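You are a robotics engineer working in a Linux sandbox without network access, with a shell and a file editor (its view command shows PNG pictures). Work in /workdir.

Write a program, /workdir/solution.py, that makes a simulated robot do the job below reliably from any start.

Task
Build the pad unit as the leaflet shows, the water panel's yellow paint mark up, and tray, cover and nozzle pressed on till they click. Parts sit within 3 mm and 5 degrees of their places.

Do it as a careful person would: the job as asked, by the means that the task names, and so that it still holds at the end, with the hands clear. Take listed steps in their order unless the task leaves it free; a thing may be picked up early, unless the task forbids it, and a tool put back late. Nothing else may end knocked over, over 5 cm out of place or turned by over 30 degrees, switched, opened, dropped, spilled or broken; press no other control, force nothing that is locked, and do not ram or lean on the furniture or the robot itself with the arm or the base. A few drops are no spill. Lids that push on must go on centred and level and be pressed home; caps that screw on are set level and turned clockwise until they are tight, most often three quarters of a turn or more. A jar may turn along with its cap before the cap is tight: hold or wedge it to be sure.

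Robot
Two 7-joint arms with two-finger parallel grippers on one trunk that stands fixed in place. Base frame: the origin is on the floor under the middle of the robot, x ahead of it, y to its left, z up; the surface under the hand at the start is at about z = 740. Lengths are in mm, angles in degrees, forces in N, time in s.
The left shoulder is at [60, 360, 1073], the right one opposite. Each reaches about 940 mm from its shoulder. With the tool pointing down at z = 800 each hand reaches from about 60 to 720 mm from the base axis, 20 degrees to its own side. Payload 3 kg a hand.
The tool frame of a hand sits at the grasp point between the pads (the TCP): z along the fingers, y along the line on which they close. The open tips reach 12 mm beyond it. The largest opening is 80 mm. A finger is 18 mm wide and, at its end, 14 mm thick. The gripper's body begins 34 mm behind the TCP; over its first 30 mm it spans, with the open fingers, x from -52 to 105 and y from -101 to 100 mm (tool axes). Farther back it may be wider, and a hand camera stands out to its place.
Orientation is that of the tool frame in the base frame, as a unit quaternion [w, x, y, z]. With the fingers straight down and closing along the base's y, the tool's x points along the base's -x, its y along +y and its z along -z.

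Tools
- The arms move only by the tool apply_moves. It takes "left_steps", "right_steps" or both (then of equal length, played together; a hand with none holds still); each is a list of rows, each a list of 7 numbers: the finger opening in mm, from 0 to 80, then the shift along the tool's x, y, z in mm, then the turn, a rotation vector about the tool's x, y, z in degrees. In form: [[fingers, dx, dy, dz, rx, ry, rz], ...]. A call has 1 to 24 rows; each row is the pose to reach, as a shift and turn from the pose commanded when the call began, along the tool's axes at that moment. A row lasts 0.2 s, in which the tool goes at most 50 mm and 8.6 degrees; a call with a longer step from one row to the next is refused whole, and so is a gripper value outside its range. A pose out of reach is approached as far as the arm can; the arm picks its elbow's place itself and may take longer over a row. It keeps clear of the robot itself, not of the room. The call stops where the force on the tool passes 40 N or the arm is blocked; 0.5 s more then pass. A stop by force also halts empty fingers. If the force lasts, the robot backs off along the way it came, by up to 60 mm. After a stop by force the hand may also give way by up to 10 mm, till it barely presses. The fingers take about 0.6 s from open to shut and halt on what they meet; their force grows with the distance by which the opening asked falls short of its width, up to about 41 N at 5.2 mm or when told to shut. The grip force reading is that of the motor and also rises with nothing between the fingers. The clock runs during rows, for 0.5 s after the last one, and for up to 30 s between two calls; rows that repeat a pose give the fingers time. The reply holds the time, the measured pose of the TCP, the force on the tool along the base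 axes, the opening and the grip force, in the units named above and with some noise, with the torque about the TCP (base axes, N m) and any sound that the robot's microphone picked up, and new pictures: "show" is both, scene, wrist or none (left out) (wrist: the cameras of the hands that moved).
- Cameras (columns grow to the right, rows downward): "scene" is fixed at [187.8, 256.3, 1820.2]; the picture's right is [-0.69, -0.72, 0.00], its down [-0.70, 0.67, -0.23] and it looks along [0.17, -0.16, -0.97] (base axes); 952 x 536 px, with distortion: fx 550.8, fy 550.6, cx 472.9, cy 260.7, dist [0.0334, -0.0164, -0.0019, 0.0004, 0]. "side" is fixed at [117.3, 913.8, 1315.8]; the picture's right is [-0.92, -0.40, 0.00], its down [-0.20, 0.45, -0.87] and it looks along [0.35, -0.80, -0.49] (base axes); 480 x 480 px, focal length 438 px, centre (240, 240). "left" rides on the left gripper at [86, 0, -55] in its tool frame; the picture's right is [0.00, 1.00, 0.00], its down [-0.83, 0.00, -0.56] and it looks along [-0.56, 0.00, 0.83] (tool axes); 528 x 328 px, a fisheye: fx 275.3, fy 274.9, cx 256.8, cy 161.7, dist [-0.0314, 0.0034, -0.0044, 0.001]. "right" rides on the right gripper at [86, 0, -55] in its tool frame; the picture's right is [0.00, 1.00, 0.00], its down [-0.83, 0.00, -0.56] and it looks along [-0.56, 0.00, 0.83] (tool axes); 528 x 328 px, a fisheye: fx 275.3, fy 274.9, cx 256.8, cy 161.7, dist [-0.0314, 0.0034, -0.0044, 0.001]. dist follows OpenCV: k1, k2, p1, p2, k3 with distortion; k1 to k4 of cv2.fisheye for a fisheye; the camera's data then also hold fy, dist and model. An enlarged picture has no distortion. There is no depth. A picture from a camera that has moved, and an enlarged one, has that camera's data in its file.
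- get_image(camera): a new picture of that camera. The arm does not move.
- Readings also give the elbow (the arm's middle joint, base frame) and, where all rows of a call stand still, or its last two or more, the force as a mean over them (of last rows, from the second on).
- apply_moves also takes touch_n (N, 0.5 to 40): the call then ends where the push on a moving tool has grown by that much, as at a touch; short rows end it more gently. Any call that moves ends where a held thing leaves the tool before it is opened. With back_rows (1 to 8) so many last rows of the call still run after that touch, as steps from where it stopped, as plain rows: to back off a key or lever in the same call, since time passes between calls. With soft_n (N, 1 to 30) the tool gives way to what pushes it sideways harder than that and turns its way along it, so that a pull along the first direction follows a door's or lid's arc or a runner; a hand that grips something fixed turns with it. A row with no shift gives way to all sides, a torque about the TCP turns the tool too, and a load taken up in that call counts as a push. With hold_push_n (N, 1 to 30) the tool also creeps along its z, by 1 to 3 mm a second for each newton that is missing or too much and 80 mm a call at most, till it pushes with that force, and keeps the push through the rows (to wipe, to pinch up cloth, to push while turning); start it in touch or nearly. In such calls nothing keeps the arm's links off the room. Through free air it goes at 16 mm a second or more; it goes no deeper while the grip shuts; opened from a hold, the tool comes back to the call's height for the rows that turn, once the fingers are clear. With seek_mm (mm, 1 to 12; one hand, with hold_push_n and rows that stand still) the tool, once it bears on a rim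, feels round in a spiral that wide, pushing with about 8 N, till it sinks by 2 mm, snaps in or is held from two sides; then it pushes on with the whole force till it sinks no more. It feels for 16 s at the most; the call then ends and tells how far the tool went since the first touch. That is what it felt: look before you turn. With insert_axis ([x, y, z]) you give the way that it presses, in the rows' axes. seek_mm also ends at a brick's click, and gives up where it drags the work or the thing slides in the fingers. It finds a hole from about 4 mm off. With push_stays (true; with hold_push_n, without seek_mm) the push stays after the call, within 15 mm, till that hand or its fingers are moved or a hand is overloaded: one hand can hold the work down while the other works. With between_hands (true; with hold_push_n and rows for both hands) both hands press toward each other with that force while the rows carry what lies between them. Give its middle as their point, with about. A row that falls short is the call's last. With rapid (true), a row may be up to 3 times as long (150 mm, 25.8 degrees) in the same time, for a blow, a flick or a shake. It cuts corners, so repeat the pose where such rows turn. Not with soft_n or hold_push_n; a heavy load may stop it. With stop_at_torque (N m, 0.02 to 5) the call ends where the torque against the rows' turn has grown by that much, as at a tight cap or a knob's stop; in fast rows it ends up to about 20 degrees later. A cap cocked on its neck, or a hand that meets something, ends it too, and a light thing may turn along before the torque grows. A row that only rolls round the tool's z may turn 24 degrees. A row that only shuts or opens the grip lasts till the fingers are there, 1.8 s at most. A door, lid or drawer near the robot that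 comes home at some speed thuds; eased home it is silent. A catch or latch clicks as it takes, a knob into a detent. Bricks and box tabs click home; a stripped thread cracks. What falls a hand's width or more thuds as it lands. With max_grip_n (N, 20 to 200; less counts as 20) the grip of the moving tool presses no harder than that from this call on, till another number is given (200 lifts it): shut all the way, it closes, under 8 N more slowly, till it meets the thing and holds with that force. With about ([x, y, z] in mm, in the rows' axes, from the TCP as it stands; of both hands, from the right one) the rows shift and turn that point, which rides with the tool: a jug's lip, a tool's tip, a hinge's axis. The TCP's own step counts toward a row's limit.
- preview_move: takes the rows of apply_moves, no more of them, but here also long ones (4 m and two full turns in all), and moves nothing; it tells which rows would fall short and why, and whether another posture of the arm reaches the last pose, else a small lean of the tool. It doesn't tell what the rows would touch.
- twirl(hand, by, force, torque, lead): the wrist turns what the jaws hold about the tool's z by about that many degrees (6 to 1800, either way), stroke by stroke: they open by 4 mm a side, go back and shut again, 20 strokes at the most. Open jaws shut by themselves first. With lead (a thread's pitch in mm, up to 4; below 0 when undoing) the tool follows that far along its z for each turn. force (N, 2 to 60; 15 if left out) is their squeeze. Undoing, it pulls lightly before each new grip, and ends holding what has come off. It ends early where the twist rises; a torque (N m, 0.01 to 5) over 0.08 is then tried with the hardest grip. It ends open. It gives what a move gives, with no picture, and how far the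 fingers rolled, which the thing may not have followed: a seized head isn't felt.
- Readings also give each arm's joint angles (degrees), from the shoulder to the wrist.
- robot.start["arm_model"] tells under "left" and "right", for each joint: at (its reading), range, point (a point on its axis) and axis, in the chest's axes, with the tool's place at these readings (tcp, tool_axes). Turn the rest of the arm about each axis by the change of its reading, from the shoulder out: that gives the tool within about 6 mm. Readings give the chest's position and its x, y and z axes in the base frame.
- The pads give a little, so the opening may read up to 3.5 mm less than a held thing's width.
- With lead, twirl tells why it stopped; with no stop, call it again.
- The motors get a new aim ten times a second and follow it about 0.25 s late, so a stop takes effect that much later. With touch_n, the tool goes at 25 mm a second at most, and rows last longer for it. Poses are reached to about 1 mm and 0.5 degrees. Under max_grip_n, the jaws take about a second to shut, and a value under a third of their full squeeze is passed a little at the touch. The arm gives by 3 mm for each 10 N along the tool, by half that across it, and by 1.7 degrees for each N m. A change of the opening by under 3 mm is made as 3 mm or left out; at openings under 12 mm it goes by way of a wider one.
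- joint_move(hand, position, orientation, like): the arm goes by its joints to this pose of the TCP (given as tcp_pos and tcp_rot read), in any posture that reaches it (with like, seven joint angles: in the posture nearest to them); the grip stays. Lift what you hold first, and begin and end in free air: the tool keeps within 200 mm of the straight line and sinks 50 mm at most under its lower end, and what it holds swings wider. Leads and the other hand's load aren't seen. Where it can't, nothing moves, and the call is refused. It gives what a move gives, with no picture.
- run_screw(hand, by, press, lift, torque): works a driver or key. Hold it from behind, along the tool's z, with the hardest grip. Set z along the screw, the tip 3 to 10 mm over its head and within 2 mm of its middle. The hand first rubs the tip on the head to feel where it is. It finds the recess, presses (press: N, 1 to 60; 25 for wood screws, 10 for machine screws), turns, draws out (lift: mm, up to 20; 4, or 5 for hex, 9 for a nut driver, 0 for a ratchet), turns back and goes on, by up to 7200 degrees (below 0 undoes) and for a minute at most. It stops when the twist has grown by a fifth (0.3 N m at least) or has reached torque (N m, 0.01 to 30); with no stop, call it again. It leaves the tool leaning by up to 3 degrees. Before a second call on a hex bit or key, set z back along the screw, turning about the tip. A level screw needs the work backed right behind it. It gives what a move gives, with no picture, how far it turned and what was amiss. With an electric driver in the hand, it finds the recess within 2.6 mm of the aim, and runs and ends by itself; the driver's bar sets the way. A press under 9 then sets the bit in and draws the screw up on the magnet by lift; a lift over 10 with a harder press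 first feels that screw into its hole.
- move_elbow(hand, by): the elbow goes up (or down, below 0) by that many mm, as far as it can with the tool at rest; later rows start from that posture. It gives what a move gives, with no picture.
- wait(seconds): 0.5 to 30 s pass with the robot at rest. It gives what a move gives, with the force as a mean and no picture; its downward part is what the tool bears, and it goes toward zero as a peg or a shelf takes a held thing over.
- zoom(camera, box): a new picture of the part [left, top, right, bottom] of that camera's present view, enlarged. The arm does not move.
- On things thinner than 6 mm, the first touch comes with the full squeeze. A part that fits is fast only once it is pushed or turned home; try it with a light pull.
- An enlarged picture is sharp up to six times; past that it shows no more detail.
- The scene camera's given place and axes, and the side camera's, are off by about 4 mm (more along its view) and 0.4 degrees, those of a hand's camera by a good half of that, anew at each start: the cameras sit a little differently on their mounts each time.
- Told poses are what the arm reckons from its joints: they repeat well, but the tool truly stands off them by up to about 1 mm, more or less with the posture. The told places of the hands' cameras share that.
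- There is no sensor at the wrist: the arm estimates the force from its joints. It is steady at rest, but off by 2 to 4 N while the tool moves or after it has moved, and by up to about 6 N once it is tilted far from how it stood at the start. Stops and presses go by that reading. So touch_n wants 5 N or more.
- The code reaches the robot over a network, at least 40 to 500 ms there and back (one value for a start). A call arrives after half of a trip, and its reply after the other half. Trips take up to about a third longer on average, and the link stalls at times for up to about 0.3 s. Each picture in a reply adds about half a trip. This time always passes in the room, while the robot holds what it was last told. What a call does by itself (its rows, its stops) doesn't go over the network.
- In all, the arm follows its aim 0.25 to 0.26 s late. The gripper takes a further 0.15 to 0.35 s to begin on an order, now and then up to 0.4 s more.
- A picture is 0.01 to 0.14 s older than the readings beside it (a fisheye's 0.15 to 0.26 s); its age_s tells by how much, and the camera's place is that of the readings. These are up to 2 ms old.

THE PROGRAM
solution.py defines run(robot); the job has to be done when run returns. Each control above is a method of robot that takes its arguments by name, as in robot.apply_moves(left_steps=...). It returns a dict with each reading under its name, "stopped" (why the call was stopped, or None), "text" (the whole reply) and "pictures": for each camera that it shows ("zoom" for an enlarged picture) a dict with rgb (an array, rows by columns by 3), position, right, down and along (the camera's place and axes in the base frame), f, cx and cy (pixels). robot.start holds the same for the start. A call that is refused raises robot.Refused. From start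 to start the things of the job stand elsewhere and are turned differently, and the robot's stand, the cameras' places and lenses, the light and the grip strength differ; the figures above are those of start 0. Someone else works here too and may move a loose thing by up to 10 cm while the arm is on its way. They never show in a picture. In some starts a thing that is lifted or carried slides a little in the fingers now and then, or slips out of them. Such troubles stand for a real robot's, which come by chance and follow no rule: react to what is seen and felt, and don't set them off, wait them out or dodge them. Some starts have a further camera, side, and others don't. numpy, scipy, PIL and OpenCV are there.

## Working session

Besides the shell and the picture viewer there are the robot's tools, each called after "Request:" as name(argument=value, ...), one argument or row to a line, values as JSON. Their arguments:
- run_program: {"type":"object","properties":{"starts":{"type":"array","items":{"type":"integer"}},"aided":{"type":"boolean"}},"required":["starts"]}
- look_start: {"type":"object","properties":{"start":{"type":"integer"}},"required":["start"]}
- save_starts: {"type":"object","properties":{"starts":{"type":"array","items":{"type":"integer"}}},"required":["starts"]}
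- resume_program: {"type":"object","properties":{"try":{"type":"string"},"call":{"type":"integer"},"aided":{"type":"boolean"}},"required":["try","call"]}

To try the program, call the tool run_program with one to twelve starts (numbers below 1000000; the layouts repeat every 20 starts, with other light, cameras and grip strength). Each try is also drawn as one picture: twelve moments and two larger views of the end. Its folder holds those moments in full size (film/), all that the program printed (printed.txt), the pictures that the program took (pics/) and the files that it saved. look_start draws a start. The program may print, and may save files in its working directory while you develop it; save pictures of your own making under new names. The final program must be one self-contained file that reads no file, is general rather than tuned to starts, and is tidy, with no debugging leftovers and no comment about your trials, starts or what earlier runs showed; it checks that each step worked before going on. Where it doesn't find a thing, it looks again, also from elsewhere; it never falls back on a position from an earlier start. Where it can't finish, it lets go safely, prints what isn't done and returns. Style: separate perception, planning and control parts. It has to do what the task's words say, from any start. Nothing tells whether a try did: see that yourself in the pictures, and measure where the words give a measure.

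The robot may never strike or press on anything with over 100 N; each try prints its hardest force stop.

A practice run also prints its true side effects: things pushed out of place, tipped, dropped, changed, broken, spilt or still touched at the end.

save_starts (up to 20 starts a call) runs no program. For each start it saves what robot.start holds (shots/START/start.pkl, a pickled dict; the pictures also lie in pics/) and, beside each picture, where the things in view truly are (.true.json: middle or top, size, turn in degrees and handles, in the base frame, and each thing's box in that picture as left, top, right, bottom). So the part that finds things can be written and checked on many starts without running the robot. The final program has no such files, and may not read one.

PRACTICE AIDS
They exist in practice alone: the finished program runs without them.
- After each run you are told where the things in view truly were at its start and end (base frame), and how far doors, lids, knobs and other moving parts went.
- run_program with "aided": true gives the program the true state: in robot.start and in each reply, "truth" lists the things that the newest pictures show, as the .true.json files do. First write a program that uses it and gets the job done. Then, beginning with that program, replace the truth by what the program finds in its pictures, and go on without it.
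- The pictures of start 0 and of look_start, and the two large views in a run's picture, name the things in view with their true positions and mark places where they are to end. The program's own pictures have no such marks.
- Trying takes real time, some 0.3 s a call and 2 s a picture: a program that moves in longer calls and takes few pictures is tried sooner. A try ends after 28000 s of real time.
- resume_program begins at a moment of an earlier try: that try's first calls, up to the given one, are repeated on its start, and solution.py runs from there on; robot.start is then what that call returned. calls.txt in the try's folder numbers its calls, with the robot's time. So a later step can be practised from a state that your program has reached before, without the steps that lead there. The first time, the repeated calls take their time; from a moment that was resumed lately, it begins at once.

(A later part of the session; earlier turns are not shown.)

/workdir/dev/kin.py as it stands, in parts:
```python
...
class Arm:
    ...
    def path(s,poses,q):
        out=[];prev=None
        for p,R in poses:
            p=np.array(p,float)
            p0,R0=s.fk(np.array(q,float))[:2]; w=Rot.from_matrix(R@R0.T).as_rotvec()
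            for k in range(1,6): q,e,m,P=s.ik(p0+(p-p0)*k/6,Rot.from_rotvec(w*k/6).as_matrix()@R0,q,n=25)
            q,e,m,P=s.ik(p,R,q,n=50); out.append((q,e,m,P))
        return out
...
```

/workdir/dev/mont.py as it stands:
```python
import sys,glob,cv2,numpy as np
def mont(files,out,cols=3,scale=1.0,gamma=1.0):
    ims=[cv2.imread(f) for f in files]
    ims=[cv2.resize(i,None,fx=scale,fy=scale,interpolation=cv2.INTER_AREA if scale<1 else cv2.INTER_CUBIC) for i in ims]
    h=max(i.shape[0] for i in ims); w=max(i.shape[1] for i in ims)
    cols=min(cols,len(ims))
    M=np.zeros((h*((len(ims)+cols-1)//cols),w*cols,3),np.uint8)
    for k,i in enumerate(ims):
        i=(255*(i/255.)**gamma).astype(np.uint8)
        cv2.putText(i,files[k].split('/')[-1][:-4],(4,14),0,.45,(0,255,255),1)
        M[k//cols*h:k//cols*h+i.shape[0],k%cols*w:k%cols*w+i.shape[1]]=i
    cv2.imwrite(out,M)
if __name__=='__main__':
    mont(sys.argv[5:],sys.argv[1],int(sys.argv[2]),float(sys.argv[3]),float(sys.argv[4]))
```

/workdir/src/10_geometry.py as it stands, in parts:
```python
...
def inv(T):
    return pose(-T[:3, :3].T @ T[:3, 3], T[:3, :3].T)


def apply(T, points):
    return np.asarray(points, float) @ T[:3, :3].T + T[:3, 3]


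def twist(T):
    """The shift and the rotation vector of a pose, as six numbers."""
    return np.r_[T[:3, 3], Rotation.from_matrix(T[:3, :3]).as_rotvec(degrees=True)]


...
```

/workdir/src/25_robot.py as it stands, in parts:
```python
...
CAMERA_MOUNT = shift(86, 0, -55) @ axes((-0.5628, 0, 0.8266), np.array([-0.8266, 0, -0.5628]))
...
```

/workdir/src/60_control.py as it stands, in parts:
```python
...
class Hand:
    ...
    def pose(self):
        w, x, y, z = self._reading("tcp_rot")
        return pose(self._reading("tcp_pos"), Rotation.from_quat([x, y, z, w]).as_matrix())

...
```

View /workdir/v/m2.png

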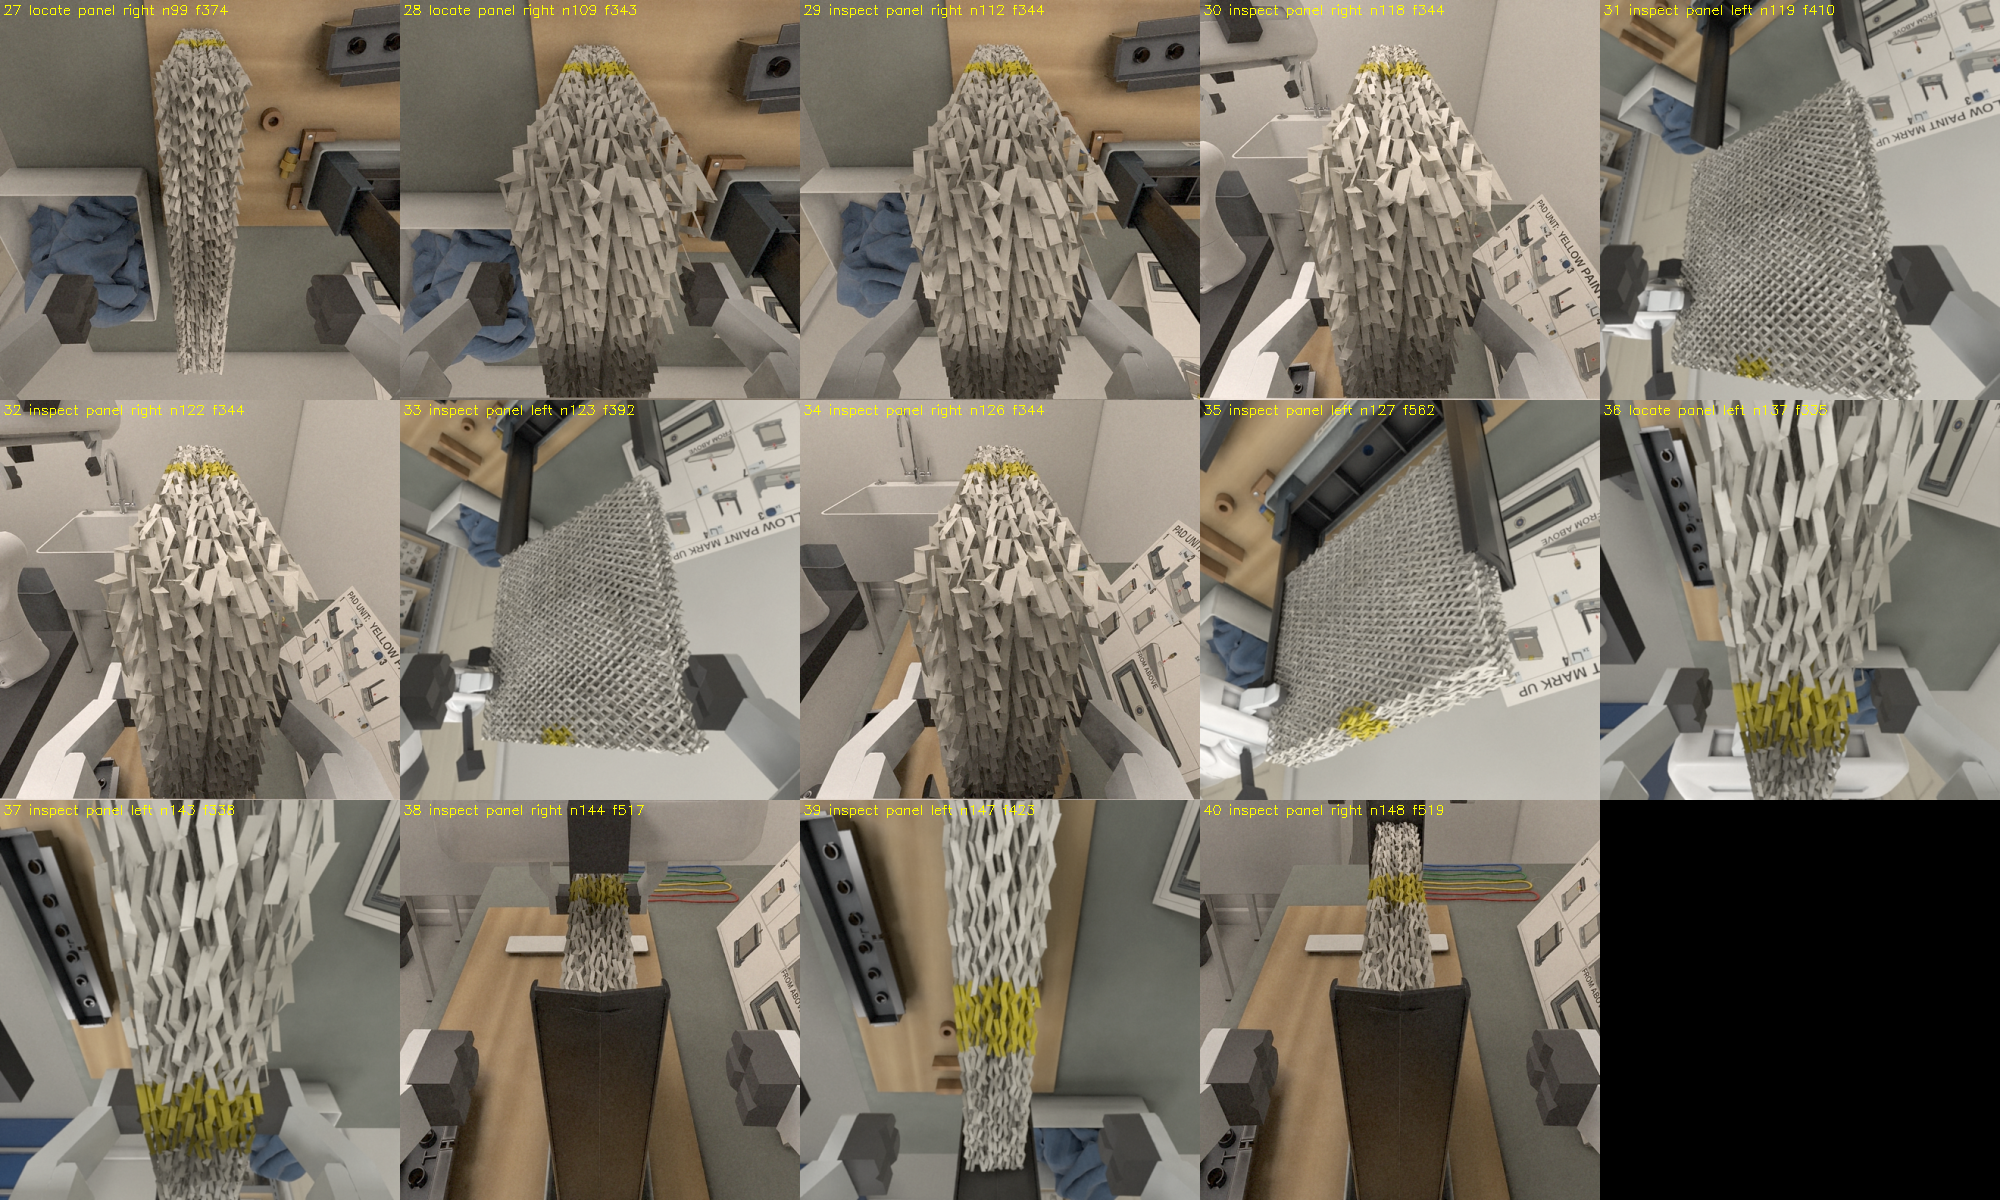

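View /workdir/v/m.png

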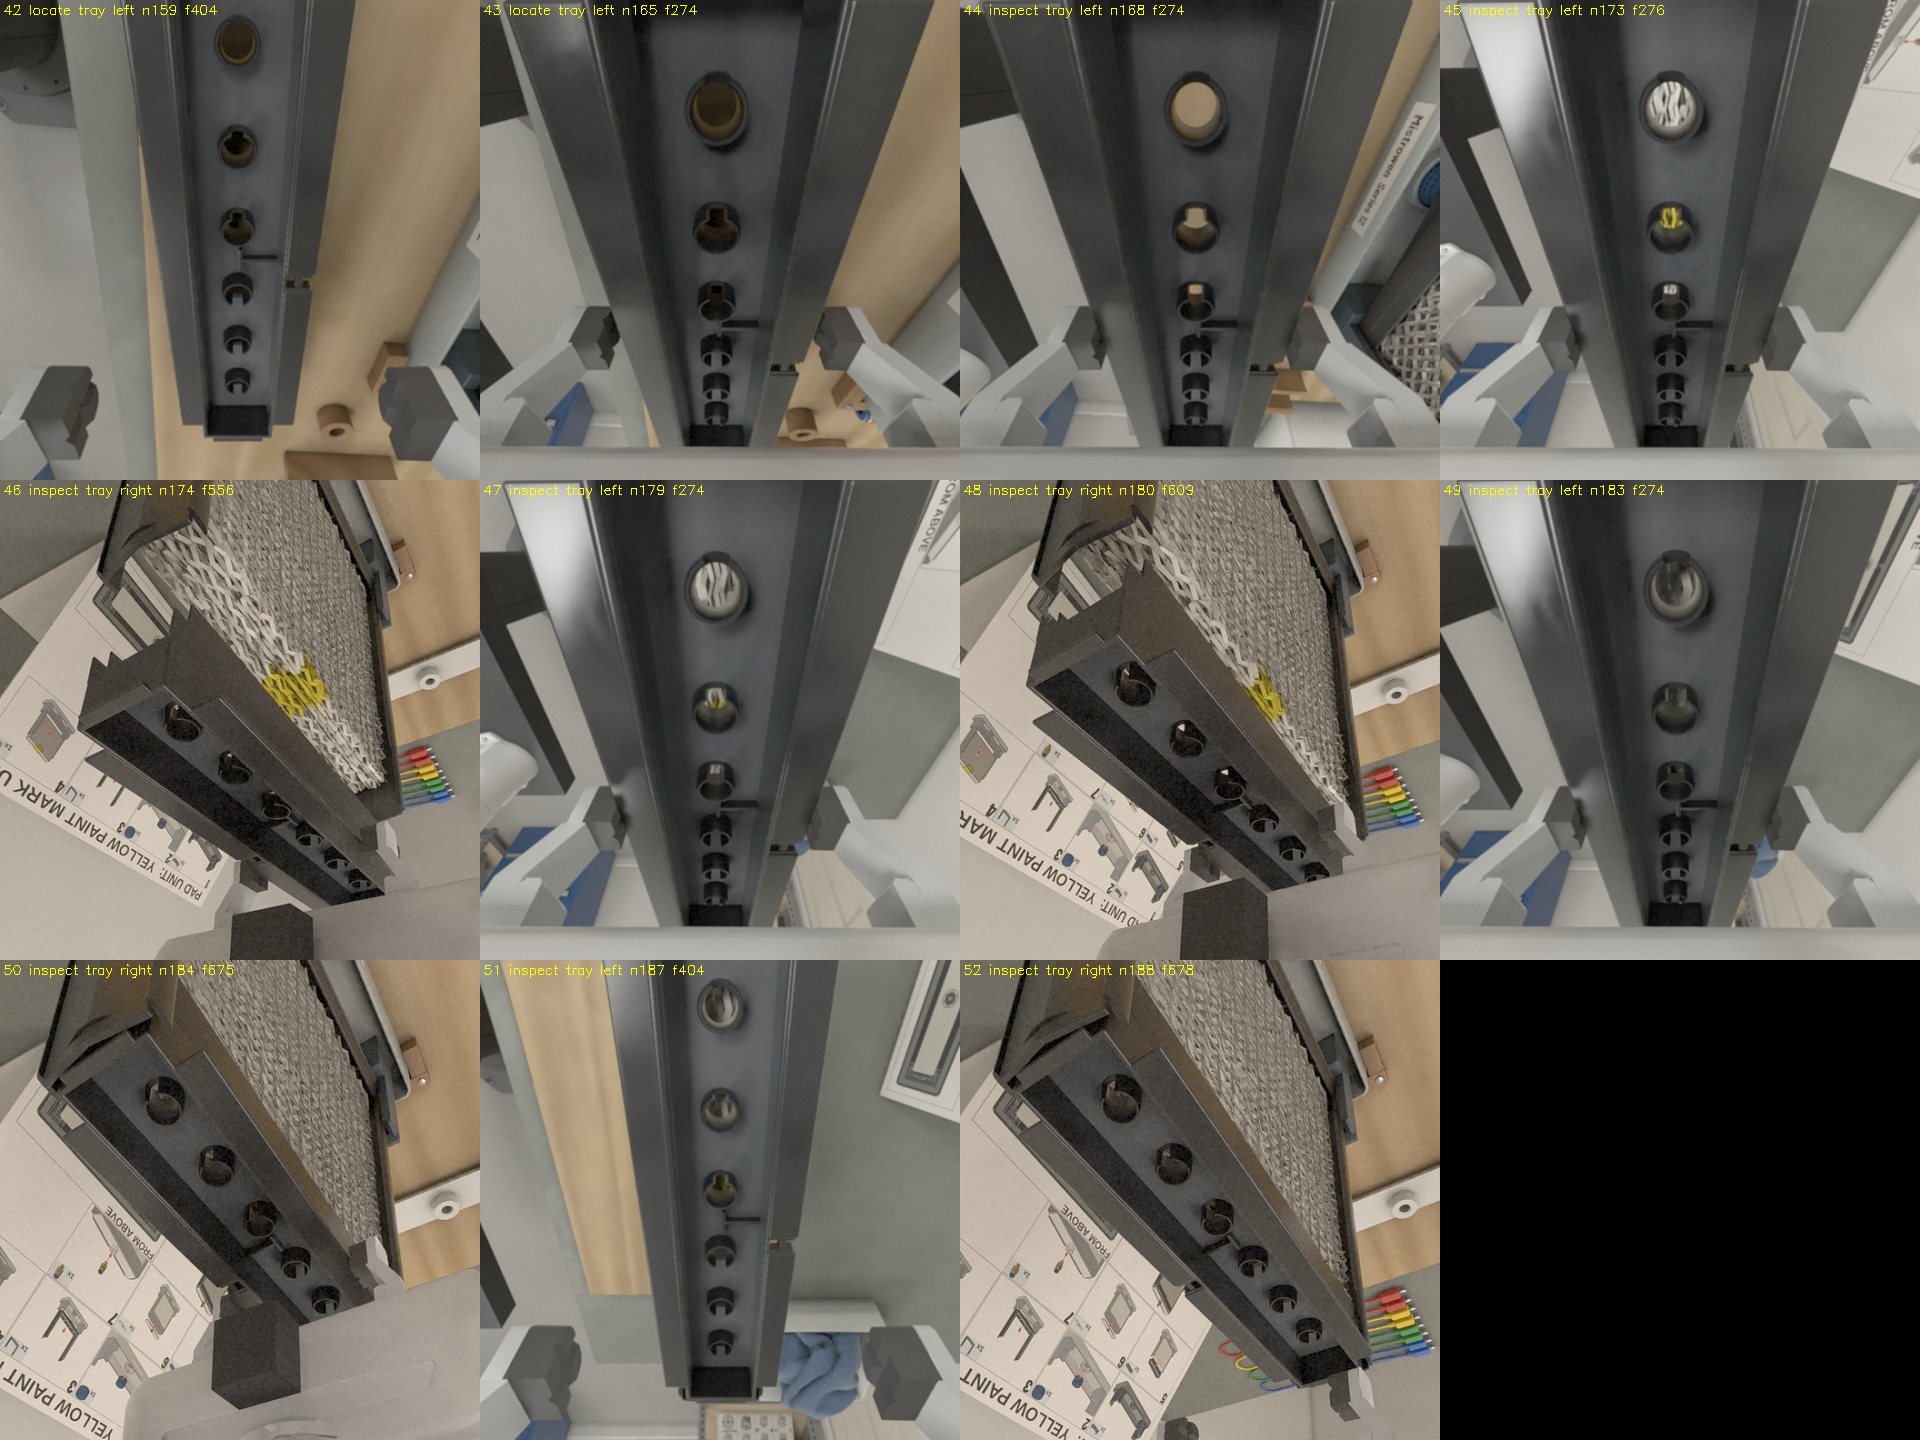

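```bash
cd /workdir && for r in 003 004 005 013 014 015; do echo $r $(ls runs/${r}_start7/pics/*.png | xargs -n1 basename | tr '\n' ' '); done; python - <<'E'
import pickle,numpy as np,sys
sys.path.insert(0,'/workdir/dev')
from fake import *
for n in range(0,20,3):
    s=pickle.load(open(f'/workdir/shots/{n}/start.pkl','rb'))
    for h in('left','right'):
        c=s['pictures'][h]; C=pose(c['position'],np.column_stack([c['right'],c['down'],c['along']])); w,x,y,z=s[h+'_tcp_rot']
        T=pose(s[h+'_tcp_pos'],Rotation.from_quat([x,y,z,w]).as_matrix())
        print(n,h,twist(inv(CAMERA_MOUNT)@inv(T)@C),c['f'],c['cx'],c['cy'],c['rgb'].shape,end=' | ')
    c=s['pictures']['scene']; print(c['position'],c['f'],c['rgb'].shape,'side' in s['pictures'])
E
```

```text
003 000_left.png 000_right.png 000_scene.png 000_side.png 004_zoom.png 007_zoom.png 010_zoom.png 012_zoom.png 014_zoom.png 017_zoom.png 019_zoom.png 022_zoom.png 026_zoom.png 027_side.png 028_scene.png
004 000_left.png 000_right.png 000_scene.png 000_side.png 005_zoom.png 007_zoom.png 010_zoom.png 015_zoom.png 017_zoom.png 020_zoom.png 025_zoom.png 029_zoom.png 033_zoom.png 034_side.png 035_zoom.png
005 000_left.png 000_right.png 000_scene.png 000_side.png 005_zoom.png 006_zoom.png 007_zoom.png 008_zoom.png 013_zoom.png 016_zoom.png 018_zoom.png 022_zoom.png
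013 062_side.png 072_side.png 077_side.png 081_right.png 082_zoom.png 085_right.png 086_zoom.png 089_side.png 090_side.png 091_zoom.png 093_zoom.png 098_side.png 099_side.png 100_zoom.png
014 101_side.png 102_side.png 103_zoom.png 106_side.png 108_side.png 110_side.png 115_side.png 116_side.png 117_zoom.png 121_zoom.png 127_side.png 129_side.png 130_zoom.png 132_side.png 133_left.png 134_zoom.png
015 136_side.png 139_side.png 141_side.png 143_side.png 146_side.png 150_side.png 152_zoom.png 155_zoom.png 156_side.png 157_zoom.png
0 left [ 0.57  0.31  0.09 -0.02  0.02  0.07] 275.3 256.8 161.7 (328, 528, 3) | 0 right [ 0.3   0.71  0.73 -0.    0.06 -0.05] 275.3 256.8 161.7 (328, 528, 3) | [ 187.8  256.3 1820.2] 550.8 (536, 952, 3) True
3 left [ 0.5   0.36  0.36  0.1  -0.03 -0.03] 275.3 256.8 161.7 (328, 528, 3) | 3 right [0.4  0.74 0.87 0.1  0.01 0.02] 275.3 256.8 161.7 (328, 528, 3) | [ 467.6  347.7 2224. ] 643.5 (536, 952, 3) True
6 left [-0.3  -0.22 -0.03 -0.01  0.03  0.05] 275.3 256.8 161.7 (328, 528, 3) | 6 right [ 0.77 -0.82 -0.23 -0.04 -0.04  0.09] 275.3 256.8 161.7 (328, 528, 3) | [ 479.5  129.7 2203.5] 637.7 (536, 952, 3) True
9 left [ 0.57 -0.11  0.17 -0.02 -0.05 -0.04] 275.3 256.8 161.7 (328, 528, 3) | 9 right [ 1.37  0.52  0.48  0.03 -0.08  0.04] 275.3 256.8 161.7 (328, 528, 3) | [ 653.4  -98.3 2205.7] 731.5 (536, 952, 3) True
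12 left [-0.4  -0.25  0.19 -0.03 -0.03  0.08] 275.3 256.8 161.7 (328, 528, 3) | 12 right [ 0.07 -0.61 -0.17 -0.01 -0.08  0.18] 275.3 256.8 161.7 (328, 528, 3) | [ 493.   125.4 1887.6] 444.5 (536, 952, 3) True
15 left [-0.27  0.02  0.5   0.1  -0.08  0.01] 275.3 256.8 161.7 (328, 528, 3) | 15 right [ 0.27 -0.39 -0.14  0.06 -0.1   0.03] 275.3 256.8 161.7 (328, 528, 3) | [  -8.2 -150.5 2121. ] 731.5 (536, 952, 3) True
18 left [ 0.2  -0.14  0.03  0.03  0.09 -0.01] 275.3 256.8 161.7 (328, 528, 3) | 18 right [0.9  0.41 0.64 0.02 0.02 0.05] 275.3 256.8 161.7 (328, 528, 3) | [ 286.9 -220.8 1841.1] 597.2 (536, 952, 3) True
```

```bash
cd /workdir && python - <<'E'
import pickle,numpy as np,sys
sys.path.insert(0,'/workdir/dev')
from fake import *
for run in ('018_start14','018_start8'):
  D=pickle.load(open(f'/workdir/runs/{run}/dev.pkl','rb'))
  for h in ('left','right'):
    print(run,h,[tuple(np.round(apply(inv(s['hands'][h][0]),s['pic']['position']),1).tolist()) for s in D['shots'] if s['cam']==h][::3])
s=D['shots'][3]; print({k:v for k,v in s['pic'].items() if k!='rgb'})
E
python dev/mont.py v/m.png 4 0.9 0.6 runs/003_start7/pics/0{04,07,10,12,14,17,19,22}_zoom.png runs/004_start7/pics/0{05,07,10,15}_zoom.png
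```

```text
018_start14 left [(86.1, -0.7, -54.7), (86.1, -0.3, -54.5), (86.0, -0.2, -54.8), (85.1, 0.2, -54.6), (85.5, 0.5, -55.0), (86.2, -0.2, -54.7), (85.4, -0.4, -54.7), (85.4, -0.4, -55.3), (85.0, 0.0, -54.6), (85.5, -0.7, -54.7)]
018_start14 right [(86.2, 0.4, -54.6), (85.8, -0.8, -55.3), (86.0, 1.3, -54.9), (86.5, 0.9, -54.8), (85.4, -0.6, -54.2), (85.8, -0.6, -54.2), (85.4, 1.1, -54.5)]
018_start8 left [(85.8, 0.6, -54.8), (86.2, 0.6, -54.6), (85.5, 0.6, -55.2), (85.3, 0.7, -55.0), (85.7, -0.4, -54.8), (85.7, -0.8, -55.0), (86.1, 0.1, -55.0), (86.3, -0.2, -54.6), (86.5, 0.3, -55.1), (86.0, -0.0, -54.9), (85.7, 0.8, -54.5)]
018_start8 right [(85.2, 0.2, -54.4), (86.5, -0.7, -53.2), (85.0, -0.5, -54.8), (85.5, 1.0, -54.3), (86.0, 1.2, -53.9), (86.4, 1.2, -53.8), (85.0, -0.5, -53.8)]
{'position': array([ 516.5, -187.7,  861.2]), 'right': array([ 1.,  0., -0.]), 'down': array([ 0.  , -0.51,  0.86]), 'along': array([-0.  , -0.86, -0.51]), 'f': 1322.8, 'cx': -163.9, 'cy': 388.5, 'age_s': 0.249}
```

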